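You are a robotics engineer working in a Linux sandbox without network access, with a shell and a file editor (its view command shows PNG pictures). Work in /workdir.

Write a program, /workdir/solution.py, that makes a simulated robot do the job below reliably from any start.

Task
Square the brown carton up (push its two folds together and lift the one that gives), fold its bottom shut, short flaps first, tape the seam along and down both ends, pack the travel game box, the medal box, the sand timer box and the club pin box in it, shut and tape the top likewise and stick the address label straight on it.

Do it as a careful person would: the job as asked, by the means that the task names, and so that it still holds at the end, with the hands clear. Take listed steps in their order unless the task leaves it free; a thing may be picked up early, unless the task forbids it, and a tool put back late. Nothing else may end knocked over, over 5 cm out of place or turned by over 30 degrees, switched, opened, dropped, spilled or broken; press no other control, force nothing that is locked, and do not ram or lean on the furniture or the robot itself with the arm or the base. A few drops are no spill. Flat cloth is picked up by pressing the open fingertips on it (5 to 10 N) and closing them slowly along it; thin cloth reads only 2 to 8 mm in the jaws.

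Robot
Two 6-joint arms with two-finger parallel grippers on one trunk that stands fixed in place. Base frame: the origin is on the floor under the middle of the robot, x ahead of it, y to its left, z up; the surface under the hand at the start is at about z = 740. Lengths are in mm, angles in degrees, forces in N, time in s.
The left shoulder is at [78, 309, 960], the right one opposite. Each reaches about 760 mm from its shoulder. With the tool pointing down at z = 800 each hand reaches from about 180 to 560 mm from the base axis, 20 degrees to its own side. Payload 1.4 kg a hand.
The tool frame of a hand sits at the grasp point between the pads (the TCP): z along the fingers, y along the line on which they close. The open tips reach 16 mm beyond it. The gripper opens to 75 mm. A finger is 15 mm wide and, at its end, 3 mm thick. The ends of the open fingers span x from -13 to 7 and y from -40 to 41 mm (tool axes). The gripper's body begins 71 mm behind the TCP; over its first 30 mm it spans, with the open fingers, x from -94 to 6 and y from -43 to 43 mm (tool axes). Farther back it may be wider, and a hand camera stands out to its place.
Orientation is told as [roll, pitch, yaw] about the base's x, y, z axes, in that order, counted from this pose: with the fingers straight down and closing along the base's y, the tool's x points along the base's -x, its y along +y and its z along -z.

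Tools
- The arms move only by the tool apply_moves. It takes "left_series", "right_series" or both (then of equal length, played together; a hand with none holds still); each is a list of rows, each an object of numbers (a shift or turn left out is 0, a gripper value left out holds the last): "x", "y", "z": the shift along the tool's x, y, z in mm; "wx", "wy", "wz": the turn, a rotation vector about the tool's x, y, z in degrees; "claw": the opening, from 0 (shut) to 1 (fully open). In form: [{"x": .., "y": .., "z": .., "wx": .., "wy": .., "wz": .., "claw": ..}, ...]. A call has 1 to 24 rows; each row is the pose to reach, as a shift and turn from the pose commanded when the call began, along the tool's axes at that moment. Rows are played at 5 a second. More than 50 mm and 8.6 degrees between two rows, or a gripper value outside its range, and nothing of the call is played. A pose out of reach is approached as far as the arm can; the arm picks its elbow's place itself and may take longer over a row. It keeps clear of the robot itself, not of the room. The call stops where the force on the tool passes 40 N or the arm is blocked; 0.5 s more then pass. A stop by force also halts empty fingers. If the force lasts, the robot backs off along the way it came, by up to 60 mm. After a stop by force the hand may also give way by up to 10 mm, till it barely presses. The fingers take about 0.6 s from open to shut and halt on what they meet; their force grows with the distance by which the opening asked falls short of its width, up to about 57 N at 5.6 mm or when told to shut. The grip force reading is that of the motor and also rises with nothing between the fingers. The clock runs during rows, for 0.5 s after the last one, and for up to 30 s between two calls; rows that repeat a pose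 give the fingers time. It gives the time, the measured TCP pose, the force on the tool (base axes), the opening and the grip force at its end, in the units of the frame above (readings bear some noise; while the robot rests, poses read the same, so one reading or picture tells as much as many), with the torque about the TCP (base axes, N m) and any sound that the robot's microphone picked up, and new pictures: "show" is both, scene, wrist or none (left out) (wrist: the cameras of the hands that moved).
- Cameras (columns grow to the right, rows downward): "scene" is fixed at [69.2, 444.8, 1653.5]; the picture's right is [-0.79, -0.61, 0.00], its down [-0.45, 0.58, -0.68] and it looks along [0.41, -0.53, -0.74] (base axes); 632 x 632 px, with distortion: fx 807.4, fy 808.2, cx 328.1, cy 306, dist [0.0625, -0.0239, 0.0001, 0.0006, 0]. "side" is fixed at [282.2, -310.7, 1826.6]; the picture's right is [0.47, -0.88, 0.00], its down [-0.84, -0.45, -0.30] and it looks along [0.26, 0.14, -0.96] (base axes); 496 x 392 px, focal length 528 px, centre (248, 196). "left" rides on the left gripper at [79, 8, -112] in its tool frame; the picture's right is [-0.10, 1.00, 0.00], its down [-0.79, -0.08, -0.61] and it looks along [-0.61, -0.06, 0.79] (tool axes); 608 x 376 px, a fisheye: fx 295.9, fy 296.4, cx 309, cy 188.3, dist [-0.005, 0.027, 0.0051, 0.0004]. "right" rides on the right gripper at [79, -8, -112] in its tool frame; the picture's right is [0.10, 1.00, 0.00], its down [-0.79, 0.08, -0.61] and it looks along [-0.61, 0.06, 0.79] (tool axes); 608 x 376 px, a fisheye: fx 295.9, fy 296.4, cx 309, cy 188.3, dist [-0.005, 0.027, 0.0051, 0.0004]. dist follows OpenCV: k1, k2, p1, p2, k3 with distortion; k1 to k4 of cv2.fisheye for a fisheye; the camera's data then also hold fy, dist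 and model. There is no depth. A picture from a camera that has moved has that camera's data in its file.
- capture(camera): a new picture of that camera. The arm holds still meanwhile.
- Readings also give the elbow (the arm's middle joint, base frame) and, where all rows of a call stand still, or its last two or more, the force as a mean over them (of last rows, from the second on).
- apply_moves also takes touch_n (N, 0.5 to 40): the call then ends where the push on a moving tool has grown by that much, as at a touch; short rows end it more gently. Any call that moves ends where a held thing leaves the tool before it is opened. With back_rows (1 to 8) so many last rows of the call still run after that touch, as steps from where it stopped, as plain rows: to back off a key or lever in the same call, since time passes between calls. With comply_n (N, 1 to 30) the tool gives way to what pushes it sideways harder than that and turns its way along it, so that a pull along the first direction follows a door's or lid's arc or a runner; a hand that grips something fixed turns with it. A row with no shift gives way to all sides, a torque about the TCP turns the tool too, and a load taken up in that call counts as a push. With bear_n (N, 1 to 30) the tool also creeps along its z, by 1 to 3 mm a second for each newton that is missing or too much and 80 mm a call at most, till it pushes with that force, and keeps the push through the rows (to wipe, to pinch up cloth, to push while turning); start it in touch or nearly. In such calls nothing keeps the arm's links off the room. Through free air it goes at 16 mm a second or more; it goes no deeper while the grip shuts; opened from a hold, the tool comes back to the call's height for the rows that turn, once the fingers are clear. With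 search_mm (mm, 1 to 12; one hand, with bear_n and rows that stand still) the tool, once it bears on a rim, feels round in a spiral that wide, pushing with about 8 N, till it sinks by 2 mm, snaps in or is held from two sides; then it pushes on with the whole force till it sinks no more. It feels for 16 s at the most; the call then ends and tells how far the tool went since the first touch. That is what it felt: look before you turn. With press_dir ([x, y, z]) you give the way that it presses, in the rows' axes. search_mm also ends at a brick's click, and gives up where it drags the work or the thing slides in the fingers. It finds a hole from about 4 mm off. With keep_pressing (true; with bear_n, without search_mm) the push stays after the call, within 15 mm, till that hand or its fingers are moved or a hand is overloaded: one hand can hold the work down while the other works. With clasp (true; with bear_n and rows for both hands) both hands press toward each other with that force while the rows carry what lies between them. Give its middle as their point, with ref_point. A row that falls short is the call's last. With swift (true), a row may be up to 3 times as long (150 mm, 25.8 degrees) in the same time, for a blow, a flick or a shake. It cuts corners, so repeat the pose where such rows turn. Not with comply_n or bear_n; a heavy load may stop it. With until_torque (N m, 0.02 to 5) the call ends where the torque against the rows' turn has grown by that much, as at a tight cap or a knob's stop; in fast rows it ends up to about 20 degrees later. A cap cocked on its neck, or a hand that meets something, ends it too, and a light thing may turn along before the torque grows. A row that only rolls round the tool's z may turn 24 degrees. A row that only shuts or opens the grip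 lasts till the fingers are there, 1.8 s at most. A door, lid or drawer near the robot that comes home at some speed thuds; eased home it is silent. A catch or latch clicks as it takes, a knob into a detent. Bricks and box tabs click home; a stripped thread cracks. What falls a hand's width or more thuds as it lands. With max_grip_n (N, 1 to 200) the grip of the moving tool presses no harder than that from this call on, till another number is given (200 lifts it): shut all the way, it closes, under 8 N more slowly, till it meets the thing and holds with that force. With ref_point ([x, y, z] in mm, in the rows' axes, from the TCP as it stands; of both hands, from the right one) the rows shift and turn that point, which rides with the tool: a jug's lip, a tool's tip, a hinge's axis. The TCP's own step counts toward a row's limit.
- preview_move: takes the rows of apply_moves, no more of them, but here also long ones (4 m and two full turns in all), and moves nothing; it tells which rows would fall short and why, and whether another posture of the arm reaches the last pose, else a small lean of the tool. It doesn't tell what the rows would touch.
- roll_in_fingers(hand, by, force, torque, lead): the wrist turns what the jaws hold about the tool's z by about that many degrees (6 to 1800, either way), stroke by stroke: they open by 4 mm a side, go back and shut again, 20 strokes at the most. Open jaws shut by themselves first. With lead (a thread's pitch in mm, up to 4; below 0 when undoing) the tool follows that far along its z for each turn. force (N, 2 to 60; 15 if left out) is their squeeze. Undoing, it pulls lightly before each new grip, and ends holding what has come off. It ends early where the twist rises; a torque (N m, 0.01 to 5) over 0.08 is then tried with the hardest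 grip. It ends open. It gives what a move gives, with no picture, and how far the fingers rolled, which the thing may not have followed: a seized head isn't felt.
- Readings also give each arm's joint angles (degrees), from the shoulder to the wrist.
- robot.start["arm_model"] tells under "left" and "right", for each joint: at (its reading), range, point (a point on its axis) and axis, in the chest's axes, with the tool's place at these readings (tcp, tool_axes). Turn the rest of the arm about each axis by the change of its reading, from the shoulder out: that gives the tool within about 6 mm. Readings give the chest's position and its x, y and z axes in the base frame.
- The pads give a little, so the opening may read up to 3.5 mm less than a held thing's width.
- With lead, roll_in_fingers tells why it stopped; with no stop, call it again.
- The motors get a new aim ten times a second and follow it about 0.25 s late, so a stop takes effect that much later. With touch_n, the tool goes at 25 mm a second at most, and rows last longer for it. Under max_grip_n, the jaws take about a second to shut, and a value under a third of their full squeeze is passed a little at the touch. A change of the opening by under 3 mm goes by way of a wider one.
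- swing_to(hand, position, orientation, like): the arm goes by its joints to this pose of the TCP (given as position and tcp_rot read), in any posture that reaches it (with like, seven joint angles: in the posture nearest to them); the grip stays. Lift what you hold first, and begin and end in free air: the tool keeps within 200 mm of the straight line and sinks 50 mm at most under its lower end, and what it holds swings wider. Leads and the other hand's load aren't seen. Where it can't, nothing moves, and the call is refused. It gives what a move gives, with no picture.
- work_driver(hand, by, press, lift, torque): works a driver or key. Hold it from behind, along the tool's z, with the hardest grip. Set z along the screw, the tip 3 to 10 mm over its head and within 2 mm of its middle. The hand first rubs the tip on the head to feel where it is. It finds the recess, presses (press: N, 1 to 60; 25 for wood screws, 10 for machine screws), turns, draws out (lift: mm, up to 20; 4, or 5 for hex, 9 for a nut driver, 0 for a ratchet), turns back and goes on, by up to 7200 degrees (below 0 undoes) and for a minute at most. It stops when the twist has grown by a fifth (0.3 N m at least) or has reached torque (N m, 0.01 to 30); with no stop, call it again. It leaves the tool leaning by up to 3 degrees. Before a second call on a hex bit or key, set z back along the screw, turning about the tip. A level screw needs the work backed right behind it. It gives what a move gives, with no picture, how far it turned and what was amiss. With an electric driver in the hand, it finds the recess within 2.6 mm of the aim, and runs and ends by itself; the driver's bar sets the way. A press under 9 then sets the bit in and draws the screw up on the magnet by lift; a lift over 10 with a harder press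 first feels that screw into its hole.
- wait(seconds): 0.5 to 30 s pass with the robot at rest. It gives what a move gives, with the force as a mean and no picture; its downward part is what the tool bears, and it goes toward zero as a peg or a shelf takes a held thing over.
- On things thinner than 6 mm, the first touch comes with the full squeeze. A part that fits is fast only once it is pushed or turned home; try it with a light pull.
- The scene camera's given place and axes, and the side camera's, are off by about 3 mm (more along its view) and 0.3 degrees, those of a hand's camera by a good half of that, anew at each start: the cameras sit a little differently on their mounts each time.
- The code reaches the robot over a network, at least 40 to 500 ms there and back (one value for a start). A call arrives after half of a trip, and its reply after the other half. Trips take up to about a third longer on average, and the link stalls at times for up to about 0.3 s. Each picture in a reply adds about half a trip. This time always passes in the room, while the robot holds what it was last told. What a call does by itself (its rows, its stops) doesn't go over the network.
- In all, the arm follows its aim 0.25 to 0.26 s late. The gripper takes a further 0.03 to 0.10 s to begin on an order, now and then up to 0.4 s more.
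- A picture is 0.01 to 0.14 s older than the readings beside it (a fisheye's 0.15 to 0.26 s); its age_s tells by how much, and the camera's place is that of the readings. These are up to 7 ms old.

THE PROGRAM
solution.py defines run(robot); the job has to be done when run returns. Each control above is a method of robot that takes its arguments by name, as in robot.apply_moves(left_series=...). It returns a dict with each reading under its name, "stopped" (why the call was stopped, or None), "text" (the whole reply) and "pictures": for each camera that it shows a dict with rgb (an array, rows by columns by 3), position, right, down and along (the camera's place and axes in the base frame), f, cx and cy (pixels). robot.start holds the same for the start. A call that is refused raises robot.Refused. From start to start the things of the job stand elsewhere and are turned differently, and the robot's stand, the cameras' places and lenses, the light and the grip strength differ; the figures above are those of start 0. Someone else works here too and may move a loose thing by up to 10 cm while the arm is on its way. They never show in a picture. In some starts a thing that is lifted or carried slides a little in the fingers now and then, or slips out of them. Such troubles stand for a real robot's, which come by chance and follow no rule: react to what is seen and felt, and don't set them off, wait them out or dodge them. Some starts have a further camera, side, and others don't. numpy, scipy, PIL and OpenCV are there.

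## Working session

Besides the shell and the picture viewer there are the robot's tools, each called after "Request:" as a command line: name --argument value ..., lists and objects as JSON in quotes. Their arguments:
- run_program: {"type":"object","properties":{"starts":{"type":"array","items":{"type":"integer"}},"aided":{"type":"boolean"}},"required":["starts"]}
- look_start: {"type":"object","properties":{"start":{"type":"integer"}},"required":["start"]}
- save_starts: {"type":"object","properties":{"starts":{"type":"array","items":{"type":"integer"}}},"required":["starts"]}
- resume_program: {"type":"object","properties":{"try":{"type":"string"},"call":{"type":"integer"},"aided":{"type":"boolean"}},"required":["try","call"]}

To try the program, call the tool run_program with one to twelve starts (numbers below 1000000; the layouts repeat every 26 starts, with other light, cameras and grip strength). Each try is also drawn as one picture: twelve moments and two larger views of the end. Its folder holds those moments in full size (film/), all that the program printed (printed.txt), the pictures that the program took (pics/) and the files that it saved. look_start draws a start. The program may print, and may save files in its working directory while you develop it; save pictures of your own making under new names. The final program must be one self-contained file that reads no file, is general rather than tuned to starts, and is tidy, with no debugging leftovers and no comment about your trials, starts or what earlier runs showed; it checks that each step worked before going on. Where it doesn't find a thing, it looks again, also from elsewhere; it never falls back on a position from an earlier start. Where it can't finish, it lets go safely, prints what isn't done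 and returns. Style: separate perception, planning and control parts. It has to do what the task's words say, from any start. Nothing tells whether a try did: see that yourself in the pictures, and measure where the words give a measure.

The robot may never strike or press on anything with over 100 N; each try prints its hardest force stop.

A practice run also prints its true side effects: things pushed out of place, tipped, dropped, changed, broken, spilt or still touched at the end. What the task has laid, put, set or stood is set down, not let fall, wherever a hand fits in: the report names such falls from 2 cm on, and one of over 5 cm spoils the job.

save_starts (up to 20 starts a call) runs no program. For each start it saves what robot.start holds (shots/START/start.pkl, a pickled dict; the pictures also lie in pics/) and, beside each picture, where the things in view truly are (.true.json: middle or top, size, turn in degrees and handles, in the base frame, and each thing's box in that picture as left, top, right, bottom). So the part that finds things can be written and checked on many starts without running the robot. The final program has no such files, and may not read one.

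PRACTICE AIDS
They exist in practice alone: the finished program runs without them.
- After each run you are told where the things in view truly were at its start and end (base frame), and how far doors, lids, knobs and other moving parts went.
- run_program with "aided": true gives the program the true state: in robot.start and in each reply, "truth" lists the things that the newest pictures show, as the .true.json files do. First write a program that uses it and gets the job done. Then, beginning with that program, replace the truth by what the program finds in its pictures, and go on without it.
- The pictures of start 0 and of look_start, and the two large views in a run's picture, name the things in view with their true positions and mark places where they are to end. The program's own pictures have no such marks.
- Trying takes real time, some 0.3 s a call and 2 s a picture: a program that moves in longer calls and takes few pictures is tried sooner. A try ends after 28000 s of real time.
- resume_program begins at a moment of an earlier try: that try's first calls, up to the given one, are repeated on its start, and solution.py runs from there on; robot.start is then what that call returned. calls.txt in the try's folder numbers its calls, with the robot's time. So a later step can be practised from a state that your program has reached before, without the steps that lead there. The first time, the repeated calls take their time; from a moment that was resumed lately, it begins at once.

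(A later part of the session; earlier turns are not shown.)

```bash
cd /workdir; cat p/d_planning.py p/e_strokes.py
```

```text
# =============================================================================
# PLANNING: ways through free air
# =============================================================================
class Aim(namedtuple("Aim", "T force point", defaults=[np.zeros(3), TIP])):
    """A true pose of the tool, and the force that it is to put on the world at a point of its own."""

    def toward(self, other, share):
        return Aim(blend(self.T, other.T, share), self.force + share * (other.force - self.force),
                   self.point + share * (other.point - self.point))

    def pressing(self, force):
        return self._replace(force=np.asarray(force, float))

    def off(self, shift):
        """This aim shifted, with no force."""
        return Aim(shifted(self.T, shift), point=self.point)


JOINT_WEIGHT = vec(7, 7, 5, 4, 3, 1.7)                          # about the mm that a degree of each joint moves


def route(hand, start, goal, shape, boxes, other_arm, wanted=22.0):
    """Joint angles from start to goal whose straight connections keep clear of the boxes and the other arm."""
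    def room(q):
        return room_of(hand, q, shape, boxes, other_arm)

    def length(step):
        return norm(step * JOINT_WEIGHT)

    ends = np.array([start, goal])
    room_at_ends = room(ends)

    def free(a, b):
        q = np.linspace(a, b, int(length(b - a) / 20) + 2)
        needed = np.minimum(wanted, (room_at_ends - 1 + 0.1 * length(q[:, None] - ends)).min(1))
        return all(np.all(room(q[k::4]) >= needed[k::4]) for k in range(min(4, len(q))))

    def straightened(path):
        path = [q for a, b in zip(path, path[1:]) for q in np.linspace(a, b, 3, endpoint=False)] + [goal]
        short, k = [start], 0
        while k < len(path) - 1:
            k = next((j for j in range(len(path) - 1, k + 1, -1) if free(path[k], path[j])), k + 1)
            short.append(path[k])
        return short

    if free(start, goal):
        return [start, goal]
    random = np.random.default_rng(0)
    trees = [[start]], [[goal]]
    for i in range(3000):
        mine, theirs = trees[i % 2], trees[1 - i % 2]
        q = mine[random.integers(len(mine))][-1] + random.normal(size=6) * random.choice([12, 30, 60, 110]) / JOINT_WEIGHT
        if joint_margin(q) < 3:
            continue
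        stem, other = (min(tree, key=lambda branch: length(branch[-1] - q)) for tree in (mine, theirs))
        if free(stem[-1], q):
            mine.append(stem + [q])
            if free(q, other[-1]):
                return straightened(straightened((stem + [q] + other[::-1])[::1 if i % 2 == 0 else -1]))
    raise Trouble(f"the {hand} arm finds no free way")


# =============================================================================
# PLANNING: choosing how to hold the hand
# =============================================================================
DIRECTIONS_DOWN = vec(*[(tilt, azimuth) for tilt in range(0, 91, 10)
                        for azimuth in np.linspace(0, 360, max(1, round(36 * sin(tilt))), endpoint=False)]).T
ORIENTATIONS = (axes(mix(-Z, level(DIRECTIONS_DOWN[1]), DIRECTIONS_DOWN[0]), y=level(DIRECTIONS_DOWN[1] + 90))[:, None]
                @ np.array([rotation(roll * Z) for roll in range(0, 360, 15)])).reshape(-1, 3, 3)
ROOM_WANTED, ROOM_NEEDED, MARGIN_WANTED, MARGIN_NEEDED = 14.0, 5.0, 16.0, 4.0
EYE, SIGHT = vec(79, 0, -112), unit(vec(-0.49, 0, 0.87))        # a hand's camera, and its clearest line of sight


def turned(axis, degrees):
    """Rotations about an axis."""
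    return Rotation.from_rotvec(np.multiply.outer(degrees, axis), degrees=True).as_matrix()


def slant(R, direction):
    """The angle between the fingers and a direction."""
    return np.degrees(np.arccos(np.clip(R[..., 2] @ direction, -1, 1)))


def reach(p, R, point=TIP, force=0 * Z):
    """The aim that brings a point of the tool to p."""
    return Aim(pose(p - (R * point[..., None, :]).sum(-1), R), np.asarray(force, float), point)


def touch(p, R, way, force=0.0):
    """The aim at which the fingertips touch a surface at p, and press it this way."""
    return reach(p, R, TIP + np.clip(6 * way @ R, -1, 1) * vec(5.5, 3, 0), force * way)


def working_shape(hand, opening):
    """The hand's shape for a stroke: toward their tips, the fingers may come ever nearer to things."""
    fingers = np.vstack(finger_points(opening))
    fingers[:, 3] = -np.maximum(0, ROOM_WANTED - 0.2 * (TIP[2] - fingers[:, 2]))
    return np.vstack([fingers, palm_balls(hand, opening)])


Choice = namedtuple("Choice", "index cost arm")


def choose(hand, stages, cost, opening=0.0, other_arm=None, needed=ROOM_NEEDED):
    """The cheapest of many ways to do a stroke, allowing for joint limits and for room.

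    Each stage is an aim, which holds one pose for each way, and the boxes that are about then. The result also has
    the arm's balls at each stage, and other_arm is the same of the other arm.
    """
    q = joint_angles(hand, np.stack([aim.T for aim, _ in stages], 1))
    margin = joint_margin(q).min(1)
    cost = np.where(margin > MARGIN_NEEDED, cost + 1.5 * np.maximum(0, MARGIN_WANTED - margin), np.inf)
    order, shape = np.argsort(cost)[:np.isfinite(cost).sum()], working_shape(hand, opening)
    best, least = None, np.inf
    for first in range(0, len(order), 60):
        ways = order[first:first + 60]
        room = np.full(len(ways), ROOM_WANTED)
        for k, (_, boxes) in enumerate(stages):
            open_ = (room > needed) & (cost[ways] + 3 * (ROOM_WANTED - room) < least)
            ways, room = ways[open_], room[open_]
            if len(ways):
                others = () if other_arm is None else other_arm[k % len(other_arm)]
                room = np.minimum(room, room_of(hand, q[ways, k], shape, boxes, others))
        for way, total in zip(ways, np.where(room > needed, cost[ways] + 3 * (ROOM_WANTED - room), np.inf)):
            best, least = (way, total) if total < least else (best, least)
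    if best is None:
        raise Trouble(f"the {hand} hand has no room or no reach")
    #D LAST.append((hand, int(least), int(margin[best]), int(min(room_of(hand, q[best, k][None], shape, b, () if other_arm is None else other_arm[k % len(other_arm)])[0] for k, (_, b) in enumerate(stages)))))
    return Choice(best, least, whole_arm(hand, q[best], hand_balls(hand, opening)))


def cheapest(options, plan):
    """The option whose plan costs least, and that plan."""
    plans, trouble = [], Trouble("there is no way to do it")
    for option in options:
        try:
            plans.append((option, plan(option)))
        except Trouble as failure:
            trouble = failure
    if not plans:
        raise trouble
    return min(plans, key=lambda pair: pair[1].cost)


#D LAST = []
def viewpoint(hand, target, way, span, near, boxes, other_arm):
    """An aim from which a hand's camera sees the target from about this far and this way, near some joint angles."""
    R = ORIENTATIONS[ORIENTATIONS @ SIGHT @ way > cos(50)]
    R, spans = np.concatenate([R] * 3), np.repeat(span * vec(0.85, 1, 1.2), len(R))
    aim = Aim(pose(target - spans[:, None] * (R @ SIGHT) - R @ EYE, R))
    cost = (60 * (1 - R @ SIGHT @ way) + np.abs(spans / span - 1) * 30
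            + np.nan_to_num(norm((joint_angles(hand, aim.T) - near) * JOINT_WEIGHT)) / 25)
    wide = [box._replace(half=box.half + 30) for box in boxes if box is not TRUNK] + [TRUNK]
    return Aim(aim.T[choose(hand, [(aim, wide)], cost, FULL_OPENING, [other_arm], needed=12).index])


# =============================================================================
# PLANNING: strokes on the carton
# =============================================================================
TABLE_FRICTION = 0.27


def between(start, goal, share):
    """The carton part of the way from one place on the table to another."""
    x, y, _ = (1 - share) * start.centre + share * goal.centre
    return start.at(x, y, start.yaw + share * wrap(goal.yaw - start.yaw))


class Slide:
    """Two fingertips press on the flat carton and draw it over the table."""

    FORCE = 3.5

    def __init__(self, carton, goal, boxes):
        line = level(90 - wrap(goal.yaw - carton.yaw) / 2 - carton.yaw)
        self.spots = {hand: 85 * SIDE[hand] * line + 3 * Z for hand in HANDS}
        places = [between(carton, goal, share) for share in (0, 0.5, 1)]
        self.R, arm = {}, None
        for hand in HANDS:
            R = ORIENTATIONS[np.abs(slant(ORIENTATIONS, -Z) - 40) < 21]
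            stages = [(self.aim(hand, place, R=R).off(up * Z), boxes) for place in places for up in (0, 40)]
            choice = choose(hand, stages, np.abs(slant(R, -Z) - 35) / 3 + 25 * SIDE[hand] * R[:, 1, 2], other_arm=arm)
            self.R[hand], arm = R[choice.index], choice.arm

    def aim(self, hand, carton, toward=None, R=None):
        aim = touch(apply(carton.T, self.spots[hand]), self.R[hand] if R is None else R, -Z, self.FORCE)
        if toward is None:
            return aim
        way = unit(apply(toward.T, self.spots[hand]) - apply(carton.T, self.spots[hand]))
        return aim.pressing(aim.force + TABLE_FRICTION * (self.FORCE + 0.5) * way)


class Squaring:
    """The left fingers stop the fold that lies on the table; the right ones push the other fold and lift it."""

    CHEEK, BACKED, OVER = 9.0, 100, 135
    FORCES = vec(2, 8, 12, 20, 30, 40, 50, 60, 70), vec(12, 22, 20, 16, 12, 9, 7, 6, 5)

    def __init__(self, carton, boxes):
        lean, flip = grid(range(-20, 51, 5), (-1, 1))
        self.style, self.cost, arm = {}, 0.0, None
        for hand in ("right", "left"):
            skews = (2, 45, 90, self.BACKED) + ((self.OVER,) if hand == "right" else ())
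            stages = [(self.aim(hand, carton, skew, style=(lean, flip)), boxes + carton.skewed(skew).boxes()) for skew in skews]
            choice = choose(hand, stages, np.abs(lean - 5) / 3, other_arm=arm)
            self.style[hand], arm = (lean[choice.index], flip[choice.index]), choice.arm
            self.cost += choice.cost

    @staticmethod
    def folds(carton, skew):
        """The inner corners of the left fold and of the right one."""
        corner = vec(LENGTH / 2 + WIDTH / 2 * cos(skew), 0, WIDTH / 2 * sin(skew))
        return apply(carton.skewed(skew).T, [-corner, corner])

    def aim(self, hand, carton, skew, share=1.0, style=None):
        """The aim at this skew, with a share of the force that it takes."""
        lean, flip = style or self.style[hand]
        along, (low, high) = carton.T[:3, 0], self.folds(carton, skew)
        way = unit(low - high)
        force = share * np.interp(skew, *self.FORCES) * way
        tilt = np.interp(skew, (40, 80), (33, 48)) if hand == "left" else np.interp(skew, (15, 90), (5, -25))
        R = turned(along, lean) @ axes(mix(-Z, SIDE[hand] * along, tilt), y=np.multiply.outer(flip, along))
        if hand == "left":
            foot = touch(low - 6 * along - BOARD * Z, R, -Z)
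            return foot.pressing(-force * [1, 1, 0] * (skew <= 90) - 3 * Z)
        cheek = vec(-1.5, 0, self.CHEEK) - 5 * np.multiply.outer(flip, Y)
        if skew > 90:
            return reach(high + along + 3 * Z, R, cheek, share * (-0.7 * along - np.interp(skew, (100, 115), (4.5, 3)) * Z))
        return reach(high - BOARD * way + 2.5 * Z * (skew <= 10), R, cheek, force - share * Z * (skew > 25))


class Carry:
    """The hands clasp the carton by its short walls: two left fingertips steer it, the right tip is a pivot."""

    FORCE, OPENING, LIFT = 5.0, 60.0, 16.0

    def __init__(self, carton, goal, roll, boxes):
        self.goal, self.roll = goal, roll
        path = self.path(carton)
        places = [path[0], *path[1:-1:4], path[-1]]
        spin, tilt = grid(range(0, 360, 15), range(-50, 51, 10))
        line = mix(Y, Z, spin)
        options = {"left": axes(mix(X, np.cross(X, line), tilt), y=line),
                   "right": ORIENTATIONS[np.abs(slant(ORIENTATIONS, -between(carton, goal, 0.5).T[:3, 0]) - 45) < 22]}
        costs = {"left": np.abs(tilt) / 4,
                 "right": sum(np.abs(slant(options["right"], -place.T[:3, 0]) - 45) for place in (carton, goal)) / 4}
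        self.R, self.cost, arm = {}, 0.0, None
        for hand, R in options.items():
            stages = [(self.aim(hand, place, R=R), boxes + place.boxes()) for place in places]
            stages += [(self.aim(hand, place, back=30, R=R), boxes) for place in (path[0], path[-1])]
            choice = choose(hand, stages, costs[hand], self.OPENING * (hand == "left"), arm)
            self.R[hand], arm = R[choice.index], choice.arm
            self.cost += choice.cost

    def path(self, carton):
        """The carton on its way: lifted, moved while it rolls, and set down."""
        places = []
        for share in np.linspace(0, 1, 13):
            T = between(carton, self.goal, share).T @ pose(R=rotation(-self.roll * share * X))
            lowest = min(box.T[2, 3] - np.abs(box.T[2, :3]) @ box.half for box in carton.changed(T=T).boxes())
            places.append(carton.changed(T=shifted(T, (TABLE + self.LIFT - lowest) * Z)))
        return [carton, *places, carton.changed(T=shifted(places[-1].T, -(self.LIFT + 3) * Z))]

    def aim(self, hand, carton, share=0.0, back=0.0, R=None):
        R = self.R[hand] if R is None else R
        way = SIDE[hand] * carton.T[:3, 0]
        aim = touch(carton.centre - (HALF_LENGTH + back) * way, carton.T[:3, :3] @ R if hand == "left" else R, way)
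        return aim.pressing(share * (self.FORCE * way + 0.6 * Z))


class Folding:
    """One hand folds a flap while the other backs the carton from the opposite side.

    One of them, the fork, uses both open fingertips so that the carton cannot swing round. It folds last.
    """

    RADIUS = 61.0

    def __init__(self, carton, walls, boxes):
        self.wall = dict(zip(HANDS, walls))
        self.fork, self.torque, self.last = ("left", 290.0, 100) if walls == SHORT else ("right", 430.0, 90)
        self.opening = {self.fork: FULL_OPENING, OTHER[self.fork]: 0.0}
        self.backing_height = {self.fork: 25.0, OTHER[self.fork]: -12.0}
        self.style, arm = {}, None
        for hand in (self.fork, OTHER[self.fork]):
            def stages(style, *moments):
                return [(self.aim(hand, carton, angle, radius, back=back, style=style),
                         boxes + carton.folded([self.wall[hand]], angle).boxes()) for angle, radius, back in moments]

            inward = carton.flap_point(self.wall[hand], 0, 0)[2]
            tilt, flip = grid(range(30, 71, 5), (-1, 1))
            R = axes(mix(-Z, inward, tilt), y=np.multiply.outer(flip, np.cross(Z, inward)))
            R = R if hand == self.fork else ORIENTATIONS[slant(ORIENTATIONS, inward) < 95]
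            cost = np.abs(slant(R, inward) - 42) / 3 + np.abs(slant(R, -Z) - 48) / 3
            ending = stages((R, 0 * R[:, 0]), (self.last, None, 0), (75, None, 0))
            last = R[choose(hand, ending, cost, self.opening[hand], arm and arm[:1]).index]
            turns = rotation_vector(last.T @ R)
            cost = np.abs(slant(R, inward) - 40) / 2 + norm(turns) / 4
            moments = (0, None, 0), (0, None, 25), (30, None, 0), (55, None, 0), (0, self.backing_height[hand], 0)
            choice = choose(hand, stages((last, turns), *moments), cost, self.opening[hand], arm)
            self.style[hand], arm = (last, turns[choice.index]), [choice.arm[4]] * 4 + [choice.arm[3]]

    def aim(self, hand, carton, angle, radius=None, force=0.0, back=0.0, style=None):
        last, turn = style or self.style[hand]
        R = last @ Rotation.from_rotvec(turn * np.interp(angle, (25, 80), (1, 0)), degrees=True).as_matrix()
        p, _, way = carton.flap_point(self.wall[hand], angle, radius or self.RADIUS)
        return touch(p - back * way, R, way, force)

    def aims(self, pusher, carton, angle, share=0.0, back=0.0):
        force, backer = share * self.torque / self.RADIUS, OTHER[pusher]
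        return {pusher: self.aim(pusher, carton, angle, force=force, back=back),
                backer: self.aim(backer, carton, 0, self.backing_height[backer], 0.9 * force * max(0, cos(angle)), back)}


class Creasing:
    """The fingers straddle a short wall, take its flap down and pinch it toward the wall, so that it stays folded."""

    WIDE, DEPTH, ABOVE = 64.0, 36.0, 64.0

    def __init__(self, carton, wall, boxes, arms):
        self.wall = wall
        options = grid(range(-40, 41, 5), (-1, 1), range(-40, 41, 10))
        about = boxes + [box for name, box in zip(carton.panels(), carton.boxes()) if name not in (wall, (wall, UPPER))]
        stages = [(self.aim(carton, height, self.WIDE, 8, style=options), about) for height in (-self.DEPTH, self.ABOVE)]
        cost = np.abs(options[0]) / 4 + np.abs(options[2]) / 4
        self.hand, choice = cheapest(HANDS, lambda hand: choose(hand, stages, cost, self.WIDE, [arms[OTHER[hand]]]))
        self.style = [option[choice.index] for option in options]

    def aim(self, carton, height, opening, gap=0.0, force=0.0, style=None):
        """The aim with the tips at this height over the hinge and the outer finger this gap from the wall."""
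        lean, flip, aside = style or self.style
        hinge, _, inward = carton.flap_point(self.wall, 0, 0)
        R = turned(inward, lean) @ axes(-Z, y=np.multiply.outer(flip, inward))
        p = hinge + height * Z + (opening / 2 - gap) * inward + np.multiply.outer(aside, carton.T[:3, 1])
        return reach(p, R, force=-force * Z)


class Holding:
    """The left hand keeps the lid down and the carton in its place for taping."""

    def __init__(self, carton, boxes):
        tilt, flip = grid(range(30, 66, 5), (-1, 1))
        R = axes(mix(-Z, carton.T[:3, 0], tilt), y=np.multiply.outer(flip, carton.T[:3, 1]))
        stages = [(self.across(carton, up, R=R), boxes + carton.folded(WALLS, 90).boxes()) for up in (0, 70)]
        self.R = R[choose("left", stages, np.abs(tilt - 47) / 2, FULL_OPENING).index]

    def across(self, carton, up=0.0, force=0.0, R=None):
        """A fingertip on each long flap, near the end at which the tape arrives last."""
        return touch(lid_point(carton, -75, 0, up), self.R if R is None else R, -Z, force)

    def plan_aside(self, carton, boxes, gun_arm):
        R = ORIENTATIONS[(slant(ORIENTATIONS, -Z) > 35) & (slant(ORIENTATIONS, -Z) < 81)]
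        index, *spots = grid(range(len(R)), (-20, 10, 40), (56,))
        R = R[index.astype(int)]
        stages = [(self.aside(carton, up, style=(R, *spots)), boxes + carton.folded(WALLS, 90).boxes()) for up in (0, 25)]
        cost = slant(R, -Z) / 10 + np.abs(spots[0]) / 10
        i = choose("left", stages, cost, other_arm=[gun_arm], needed=3).index
        self.style = R[i], *[spot[i] for spot in spots]

    def aside(self, carton, up=0.0, force=0.0, style=None):
        """The shut fingertips on the far flap, beside the tape's way."""
        R, along, across = style or self.style
        return touch(lid_point(carton, along, across, up), R, -Z, force)


def lid_point(carton, along, across, up=0.0):
    offset = np.multiply.outer(along, carton.T[:3, 0]) + np.multiply.outer(across, carton.T[:3, 1])
    return vec(*carton.centre[:2], carton.lid + up) + offset


def roller_aim(carton, grasp, along, up, lean, force=(0.0, 0.0)):
    """The aim that puts the roller of the held gun over the seam. Along and force are counted toward the left.

    With no lean the gun hangs straight down; with a lean its handle trails.
    """
    way = -carton.T[:3, 0]
    x, y = -mix(Z, way, lean), mix(-way, Z, lean)
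    R = np.column_stack([x, y, np.cross(x, y)]) @ grasp[:3, :3]
    return reach(lid_point(carton, -along, 0, up), R, apply(inv(grasp), Gun.ROLLER), force[0] * way + force[1] * Z)
```

```bash
cd /workdir; cat p/f_placing.py p/m_control.py
```

```text
# =============================================================================
# PLANNING: picking and placing
# =============================================================================
TAPING_GRASP = pose([-55, -17, -3], axes(mix(-Z, X, 30), y=-Y))
Grasps = namedtuple("Grasps", "T cost width")                   # poses of the tool in a thing's frame
Goals = namedtuple("Goals", "paths cost")                       # for each goal, a thing's poses on its way down
Transfer = namedtuple("Transfer", "hand grasp width path cost")


def grasps_of(thing):
    """From above, leaning about the line on which the fingers close; the gun by its handle, close to its weight."""
    if isinstance(thing, Gun):
        lean, flip = grid(range(20, 51, 5), (-1, 1))
        T = pose([-50, -17, -3], axes(mix(-Z, X, lean), y=np.multiply.outer(flip, Y)))
        return Grasps(T, np.abs(lean - 28) / 5, np.full(len(T), Gun.HANDLE_WIDTH))
    turn, lean, offset = grid((0, 90, 180, 270), range(-55, 56, 5), (-0.3, -0.15, 0, 0.15, 0.3))
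    width, length = thing.size[np.int32(turn % 180 == 0)], thing.size[np.int32(turn % 180 != 0)]
    tips = (offset * (length - 30) + 8 * sin(lean))[:, None] * level(turn) + (thing.size[2] / 2 - 16) * Z
    T = reach(tips, axes(mix(-Z, level(turn), lean), y=level(turn + 90))).T
    cost = np.abs(lean) / 6 + np.abs(offset) * 10 + np.maximum(0, width - 53) * 2
    return Grasps(T[width < 62], cost[width < 62], width[width < 62])


def body(thing):
    """Balls that stand for a thing, in its own frame."""
    if isinstance(thing, Gun):
        return Gun.BALLS
    radius = max(thing.parts()[0].half[2], 8.0)
    x, y = grid(*[np.linspace(-h, h, int(h / 9) + 2) for h in thing.parts()[0].half[:2] - radius + 3])
    return np.column_stack([x, y, 0 * x, 0 * x + radius])


def onto_table(places, cost):
    return Goals(np.stack([shifted(places, 45 * Z), places], 1), cost)


def transfer(thing, goals, boxes, arms, hands=HANDS, grasps=None, needed=ROOM_NEEDED):
    """How one hand best takes a thing to one of the goals. A thing with no pose may lie anywhere."""
    grasps = grasps or grasps_of(thing)
    lifts = [] if thing.T is None else [thing.T, shifted(thing.T, 45 * Z)]

    def plan(option):
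        hand, width = option
        reachable = grasps.width == width
        for T in lifts:
            reachable &= joint_margin(joint_angles(hand, T @ grasps.T)) > MARGIN_NEEDED
        k, g = (index.astype(int) for index in grid(np.flatnonzero(reachable), range(len(goals.paths))))
        if not len(k):
            raise Trouble(f"the {hand} hand has no reach")
        stages = [(Aim(T @ grasps.T[k]), boxes) for T in lifts + list(np.swapaxes(goals.paths[g], 0, 1))[::-1]]
        choice = choose(hand, stages, grasps.cost[k] + goals.cost[g], width + 8, [arms[OTHER[hand]]], needed)
        return Transfer(hand, grasps.T[k[choice.index]], width, goals.paths[g[choice.index]], choice.cost)

    return cheapest(itertools.product(hands, set(grasps.width)), plan)[1]


def free_places(thing, xs, ys, yaws, table, boxes, room):
    """Level poses at which a thing would lie on bare table, clear of some boxes."""
    x, y, yaw = grid(xs, ys, yaws)
    T = pose(np.column_stack([x, y, 0 * x + thing.centre[2]]), turned(Z, yaw))
    balls = placed(T, body(thing))
    rim = balls[..., :3] + (balls[..., 3:] + 12) * unit(balls[..., :3] - T[:, None, :3, 3])
    return T[table.holds(rim) & (room_to_boxes(balls, [box for box in boxes if box is not TABLE_TOP]) > room)]


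def suited(places, hand, grasp, opening, boxes, count):
    """Of some places, those at which a hand can use a grasp with the most ease."""
    q = joint_angles(hand, places @ grasp)
    margin = np.minimum(joint_margin(q), joint_margin(joint_angles(hand, shifted(places @ grasp, 70 * Z))))
    places, q, margin = (values[margin > MARGIN_NEEDED + 4] for values in (places, q, margin))
    if not len(places):
        raise Trouble("there is no free place in reach")
    room = room_of(hand, q, working_shape(hand, opening), [box for box in boxes if box is not TABLE_TOP])
    cost = np.maximum(0, 25 - margin) + 3 * np.maximum(0, ROOM_WANTED - room)
    best = np.argsort(cost)[:count]
    return places[best], cost[best]


def parking(item, table, boxes, keep_out, arms):
    """A transfer that takes an item out of the way."""
    places = free_places(item, range(260, 600, 25), range(-50, 420, 25), range(0, 180, 30), table, boxes + keep_out, 28)
    cost = norm(places[:, :2, 3] - [390, 130]) / 15
    return transfer(item, onto_table(places[np.argsort(cost)[:80]], np.sort(cost)[:80]), boxes, arms)


def turning_gun(gun, table, boxes, keep_out, arms):
    """A transfer that lays the gun so that the right hand can take it for taping."""
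    places = free_places(gun, range(380, 620, 30), range(-720, -400, 25), range(10, 100, 8), table, boxes + keep_out, 20)
    places, cost = suited(places, "right", TAPING_GRASP, 50, boxes, 150)
    cost = cost + distance(places, gun.T) / 40 + angle_between(places, gun.T) / 10
    return transfer(gun, onto_table(places, cost), boxes, arms, ["right"])


# Where each item goes: what it lies on, and its place across the carton. All keep to the middle of its length,
# out of the short flaps' way.
SLOTS = {"travel game box": (None, 31.0), "medal box": ("travel game box", 34.0),
         "sand timer box": (None, -26.0), "club pin box": ("sand timer box", -26.0)}


def into_carton(item, carton, packed):
    """Goals in an item's slot. The hand comes down in the middle and swings the item out toward the long wall."""
    below, across = SLOTS[item.name]
    floor = TABLE + 2 * BOARD
    if below in packed:
        floor = packed[below].centre[2] + packed[below].size[2] / 2
        across += np.clip(apply(inv(carton.T), packed[below].centre)[1] - SLOTS[below][1], -12, 12)
    along, inset, tilt = grid((0, 4, 8), (0, 3, 6), (0, 5, 10, 14))
    side, rise = np.sign(across), floor + item.size[2] / 2 + item.size[1] / 2 * sin(tilt)
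    over = carton.lid + FLAP + 12 - floor
    path = []
    for up, share, ease in ((over, 0, 8), (0.7 * over, 0, 0), (0.43 * over, 0.45, 0), (0.19 * over, 0.9, 0), (0, 1, 0)):
        p = lid_point(carton, along, (across - side * inset) * share) * [1, 1, 0] + np.multiply.outer(rise + up, Z)
        path.append(pose(p, carton.T[:3, :3] @ turned(X, side * tilt * share + ease)))
    return Goals(np.stack(path, 1), along / 2 + 2.2 * inset + tilt / 2)


def packing(item, carton, packed, table, boxes, arms):
    """The transfer that packs an item, or else one that lays it where a hand can take it for that; and which it is."""
    goals, grasps = into_carton(item, carton, packed), grasps_of(item)
    grasps = Grasps(*(field[grasps.width == item.size[1]] for field in grasps))
    about = boxes + carton.boxes()
    ideal = transfer(item.changed(T=None), goals, about, arms, grasps=grasps, needed=0)
    try:
        direct = transfer(item, goals, about, arms, grasps=grasps, needed=0)
        if direct.cost < ideal.cost + 14:
            return direct, True
    except Trouble:
        pass
    places = free_places(item, range(240, 560, 20), range(-420, 200, 20), range(0, 360, 15), table, about, 25)
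    places, cost = suited(places[places[:, 1, 3] > min(item.centre[1], 0) - 120], ideal.hand, ideal.grasp, 75, about, 120)
    return transfer(item, onto_table(places, cost), about, arms), False


class Labelling:
    """The left hand takes the label by its free end and lays it on the near flap; the right one presses it on."""

    BITE, OPENING, ACROSS = 16.0, 22.0, -40.0

    def __init__(self, label, carton, boxes):
        options = grid(range(-40, 41, 10), range(15, 36, 5), (-1, 1))
        about = boxes + carton.boxes()
        stages = [(self.take(label.T, back, options), about) for back in (0, 45)]
        stages += [(self.take(shifted(label.T, 60 * Z), 30, options), about), (self.lay(carton, 8, style=options), about)]
        choice = choose("left", stages, np.abs(options[0]) / 2 + np.abs(options[1] - 20), self.OPENING, needed=2)
        self.style = [option[choice.index] for option in options]
        R = ORIENTATIONS[slant(ORIENTATIONS, -Z) < 51]
        stages = [(self.press(carton, along, 0, up, R=R), about) for along, up in ((30, 0), (30, 40))]
        self.R = R[choose("right", stages, np.abs(slant(R, -Z) - 20) / 3, other_arm=choice.arm[3:]).index]

    def take(self, T, back=0.0, style=None, steeper=0.0):
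        """The aim at which the fingers have the free end of a label at T between them, or are back from there."""
        swing, pitch, flip = style or self.style
        R = axes(mix(level(swing), -Z, pitch), y=np.multiply.outer(flip, Z))
        R = T[:3, :3] @ rotation(steeper * Y) @ R
        return reach(apply(T, [self.BITE - Label.HALF[0] - back, 0, 0]), R)

    def goal(self, carton):
        return pose(lid_point(carton, 0, self.ACROSS), carton.T[:3, :3])

    def lay(self, carton, up, back=0.0, style=None):
        return self.take(shifted(self.goal(carton), up * Z), back, style, steeper=15)

    def press(self, carton, along, across, up=0.0, force=0.0, R=None):
        return touch(apply(self.goal(carton), [along, across, up]), self.R if R is None else R, -Z, force)


# =============================================================================
# PLANNING: where to work
# =============================================================================
def zone(carton, left, right, near, far, height=200.0):
    """A box on the table that reaches this far from the carton's middle."""
    middle = pose([(right - left) / 2, (far - near) / 2, 0])
    return Box(on_table(*carton.centre[:2], TABLE, carton.yaw) @ middle, vec((left + right) / 2, (near + far) / 2, height))


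def room_between(zones, boxes):
    """How far some zones are from the things that stand on the table."""
    x, y = grid(np.linspace(-1, 1, 17), np.linspace(-1, 1, 13))
    points = np.vstack([apply(T, np.column_stack([x, y, 0 * x]) * half + 15 * Z) for T, half, _ in zones])
    return room_to_boxes(np.column_stack([points, 0 * points[:, 0]]), [box for box in boxes if box is not TABLE_TOP])


def work_zone(place):
    return zone(place, 165, 175, 128, 128)


def work_place(carton, label, table, boxes):
    """The standing carton at a place where all the work on it is in reach."""
    x, y, yaw = grid(range(390, 481, 10), range(-290, -139, 15), (-62, -57, -52))
    standing = carton.skewed(90).rolled()
    for i in np.argsort(np.hypot(1.3 * (x - 415), y + 170) + 3 * np.abs(yaw + 57)):
        place = standing.at(x[i], y[i], yaw[i])
        if x[i] > table.edge + 88 and room_between([zone(place, 120, 120, 115, 115)], boxes) > 5:
            upright = place.folded(WALLS, 90, LOWER).resting()
            try:
                Labelling(label, upright.folded(WALLS, 90), boxes)
                for stage in (place, upright):
                    Folding(stage.folded(SHORT, 90), LONG, boxes)
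                    Folding(stage, SHORT, boxes)
                return place
            except Trouble:
                continue
    raise Trouble("there is no room to work")


def squaring_zones(carton, flat, place):
    """What the carton and the fingers pass over on the way to the squaring place, there, and on to the work place."""
    shares = np.linspace(0, 1, 5)
    return ([zone(between(carton, flat, share), 188, 188, 126, 126) for share in shares[1:]] + [zone(flat, 300, 205, 126, 126)]
            + [zone(between(flat.skewed(90), place, share), 115, 115, 135, 135) for share in shares[:-1]])


def squaring_place(carton, place, table, boxes):
    """The flat carton where it can be squared up: where it lies, if that will do, or else as near as may be."""
    dx, dy, yaw = grid(range(-120, 41, 20), range(-120, 81, 20), (carton.yaw, -90, -80, -70, -60))
    effort = np.hypot(dx, dy) + 2 * np.abs(wrap(yaw - carton.yaw))
    for i in np.argsort(effort)[:400]:
        flat = carton.at(carton.centre[0] + dx[i], carton.centre[1] + dy[i], yaw[i])
        folds = Squaring.folds(flat, 2)
        zones = squaring_zones(carton, flat, place)
        if not -104 < flat.yaw < -55 or folds[:, 0].min() < table.edge + 70 or room_between(zones[4 * (effort[i] == 0):], boxes) < 4:
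            continue
        try:
            if Squaring(flat, boxes).cost + Carry(flat.skewed(90), place, 90, boxes).cost < 55:
                return flat
        except Trouble:
            continue
    raise Trouble("there is no room to square the carton")


# =============================================================================
# CONTROL
# =============================================================================
STIFFNESS = np.radians(vec(80, 80, 80, 10, 10, 10) * 1000)      # N mm for each degree that a joint gives
FRICTION_LAG = vec(0.11, 0.36, 0.26, 0.28, 0.2, 0.18)           # degrees by which a joint stays behind
NOTHING = np.zeros((0, 4))

Load = namedtuple("Load", "balls weight centre", defaults=[NOTHING, 0.0, np.zeros(3)])     # in the tool frame


class Stopped(Trouble):
    """The robot ended a move early."""


class Arms:
    """Moves the soft arms. Aims are true poses; commands allow for joint errors, friction, load and wanted force."""

    def __init__(self, robot, calibration):
        self.robot, self.calibration = robot, calibration
        self.reading = robot.start
        self.sounds = ""
        self.load = {hand: Load() for hand in HANDS}
        self.command, self.aim, self.lead, self.bias = {}, {}, {}, {}
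        for hand in HANDS:
            self.restart(hand)

    def restart(self, hand):
        """Take the measured pose as the commanded one, as the robot does after a stop."""
        roll_pitch_yaw = Rotation.from_euler("xyz", self.reading[hand + "_tcp_rot"], degrees=True)
        self.command[hand] = pose(self.reading[hand + "_position"], roll_pitch_yaw.as_matrix() @ FINGERS_DOWN)
        self.aim[hand] = Aim(self.tool(hand))
        self.lead[hand], self.bias[hand] = np.zeros(6), np.zeros(3)

    def readings(self, hand):
        return np.delete(self.reading[hand + "_joint angles"], 2)

    def joints(self, hand):
        return self.readings(hand) + self.calibration.joints(hand)

    def tool(self, hand):
        return Posture(hand, self.joints(hand)).tool

    def opening(self, hand):
        return max(0.0, self.reading[hand + "_width"])

    def shape(self, hand, opening=None):
        return np.vstack([hand_balls(hand, self.opening(hand) if opening is None else opening), self.load[hand].balls])

    def balls(self, hand):
        return whole_arm(hand, self.joints(hand), self.shape(hand))

    def point(self, hand):
        """Where the working point of a hand is."""
        return apply(self.tool(hand), self.aim[hand].point)

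    def miss(self, hand):
        """From the working point to where it should be."""
        return apply(self.aim[hand].T, self.aim[hand].point) - self.point(hand)

    def push(self, hand):
        """The force that a hand puts on the world at its working point, from how far its joints have given."""
        posture, load = Posture(hand, self.joints(hand)), self.load[hand]
        torque = (joint_angles(hand, self.command[hand]) - self.lead[hand] - self.readings(hand)) * STIFFNESS
        torque = np.nan_to_num(torque) - posture.levers(load.centre)[:, 2] * load.weight
        trust = 1 / (FRICTION_LAG * STIFFNESS)
        return np.linalg.lstsq(posture.levers(self.aim[hand].point) * trust[:, None], torque * trust, rcond=None)[0]

    def commands(self, hand, aims):
        """The poses to command for a series of aims."""
        load = self.load[hand]
        q = joint_angles(hand, np.array([shifted(aim.T, self.bias[hand]) for aim in aims]))
        if np.any(joint_margin(q) < -4):
            raise Trouble(f"a pose is out of the {hand} arm's reach")
        before = joint_angles(hand, self.aim[hand].T)
        result = []
        for aim, angles in zip(aims, q):
            posture = Posture(hand, angles)
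            torque = posture.levers(aim.point) @ aim.force + posture.levers(load.centre)[:, 2] * load.weight
            moved = np.nan_to_num(joint_angles(hand, aim.T) - before)
            self.lead[hand] = np.clip(self.lead[hand] + 0.7 * moved, -FRICTION_LAG, FRICTION_LAG)
            before = before + moved
            result.append(angles - self.calibration.joints(hand) + torque / STIFFNESS + self.lead[hand])
        return list(Posture(hand, np.clip(result, JOINT_LOW + 1, JOINT_HIGH - 1)).tool)

    def play(self, paths, openings=None, **options):
        """Play one series of aims for each hand, together, one aim a row."""
        count = max(len(path) for path in paths.values())
        wanted = {hand: [self.command[hand]] + self.commands(hand, path + path[-1:] * (count - len(path)))
                  for hand, path in paths.items()}
        rows = {hand: [] for hand in paths}
        for i in range(count):
            parts = max(math.ceil(max(distance(*w[i:i + 2]) / 49, angle_between(*w[i:i + 2]) / 8.4, 1)) for w in wanted.values())
            for hand, w in wanted.items():
                rows[hand] += [blend(w[i], w[i + 1], (k + 1) / parts) for k in range(parts)]
        for first in range(0, len(next(iter(rows.values()))), 24):
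            self.send({hand: series[first:first + 24] for hand, series in rows.items()}, openings or {}, options)
        self.aim.update({hand: path[-1] for hand, path in paths.items()})

    def send(self, poses, openings, options):
        arguments = {}
        for hand, series in poses.items():
            steps = inv(self.command[hand]) @ np.array(series)
            claw = {"claw": float(np.clip(openings[hand] / FULL_OPENING, 0, 1))} if hand in openings else {}
            arguments[hand + "_series"] = [dict(zip(("x", "y", "z", "wx", "wy", "wz"), row), **claw)
                                           for row in np.hstack([steps[:, :3, 3], rotation_vector(steps)]).tolist()]
        try:
            self.take(self.robot.apply_moves(**arguments, **options))
        except self.robot.Refused as refusal:
            raise Trouble(f"a move was refused: {refusal}") from refusal
        self.command.update({hand: series[-1] for hand, series in poses.items()})
        if self.reading["stopped"] or "out of reach" in self.reading["text"]:
            for hand in HANDS if self.reading["stopped"] else poses:
                self.restart(hand)
            raise Stopped(self.reading["stopped"] or "a row was out of reach")

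    def take(self, reply):
        self.reading = reply
        self.sounds += " ".join(line for line in reply["text"].splitlines() if "heard" in line)

    def move(self, goals, step=40.0, spin=7.5, rest=0, openings=None, **options):
        """Move hands in straight lines through their aims, by at most step mm and spin degrees a row."""
        goals = {hand: aims if isinstance(aims, list) else [aims] for hand, aims in goals.items()}
        paths = {hand: [self.aim[hand]] for hand in goals}
        for k in range(max(len(aims) for aims in goals.values())):
            legs = {hand: (paths[hand][-1], aims[min(k, len(aims) - 1)]) for hand, aims in goals.items()}
            count = max(math.ceil(max(distance(a.T, b.T) / step, angle_between(a.T, b.T) / spin,
                                      norm(a.force - b.force) * 3 / step, 1)) for a, b in legs.values())
            for hand, (a, b) in legs.items():
                paths[hand] += [a.toward(b, (i + 1) / count) for i in range(count)]
        self.play({hand: path[1:] + path[-1:] * rest for hand, path in paths.items()}, openings, **options)

    def servo(self, goals, step=8.0, gain=0.7, firm=True, **options):
        """Move, then add part of each hand's miss to its later commands; unless firm, not along its force."""
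        self.move(goals, step, **options)
        misses = {hand: self.miss(hand) for hand in goals}
        for hand, miss in misses.items():
            along = 0 * X if firm else unit(self.aim[hand].force)
            self.bias[hand] = np.clip(self.bias[hand] + gain * (miss - along * (miss @ along)), -25, 25)
        return misses

    def settle(self, goals, step=20.0, within=1.5, **options):
        """Move in free air until the hands are truly at their aims."""
        for _ in range(4):
            if max(norm(miss) for miss in self.servo(goals, step, **options).values()) < within:
                return
            goals = {hand: self.aim[hand] for hand in goals}

    def travel(self, hand, aim, boxes, opening=None):
        """Take a hand to an aim by any free way. The fingers go to the opening at the start."""
        goal = joint_angles(hand, aim.T)
        if joint_margin(goal) < 0:
            raise Trouble(f"a place is out of the {hand} arm's reach")
        shape = self.shape(hand) if opening is None else np.vstack([self.shape(hand), hand_balls(hand, opening)])
        corners = route(hand, self.joints(hand), goal, shape, boxes, self.balls(OTHER[hand]))
        path = []
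        for a, b in zip(corners, corners[1:]):
            T = Posture(hand, np.linspace(a, b, 21)).tool
            count = math.ceil(20 * max((distance(T[:-1], T[1:]) / 44).max(), (angle_between(T[:-1], T[1:]) / 7.6).max(), 0.05))
            path += [Aim(T, point=aim.point) for T in Posture(hand, np.linspace(a, b, count + 1)[1:]).tool]
        self.bias[hand] = np.zeros(3)
        self.play({hand: path + path[-1:]}, None if opening is None else {hand: opening})

    def grip(self, hand, opening, force=200):
        self.play({hand: [self.aim[hand]] * 3}, {hand: opening}, max_grip_n=force)

    def wait(self, seconds):
        for part in np.diff(np.append(np.arange(0, seconds, 30), seconds)):
            self.take(self.robot.wait(seconds=float(part)))

    def look(self, *cameras):
        """New views from those of the cameras that are there."""
        joints = {hand: self.readings(hand) for hand in HANDS}
        shapes = {hand: (self.opening(hand), self.load[hand].balls) for hand in HANDS}
        return [View(camera, self.robot.capture(camera=camera)["pictures"][camera], joints, shapes, self.calibration)
                for camera in cameras if camera in self.robot.start["pictures"]]
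```

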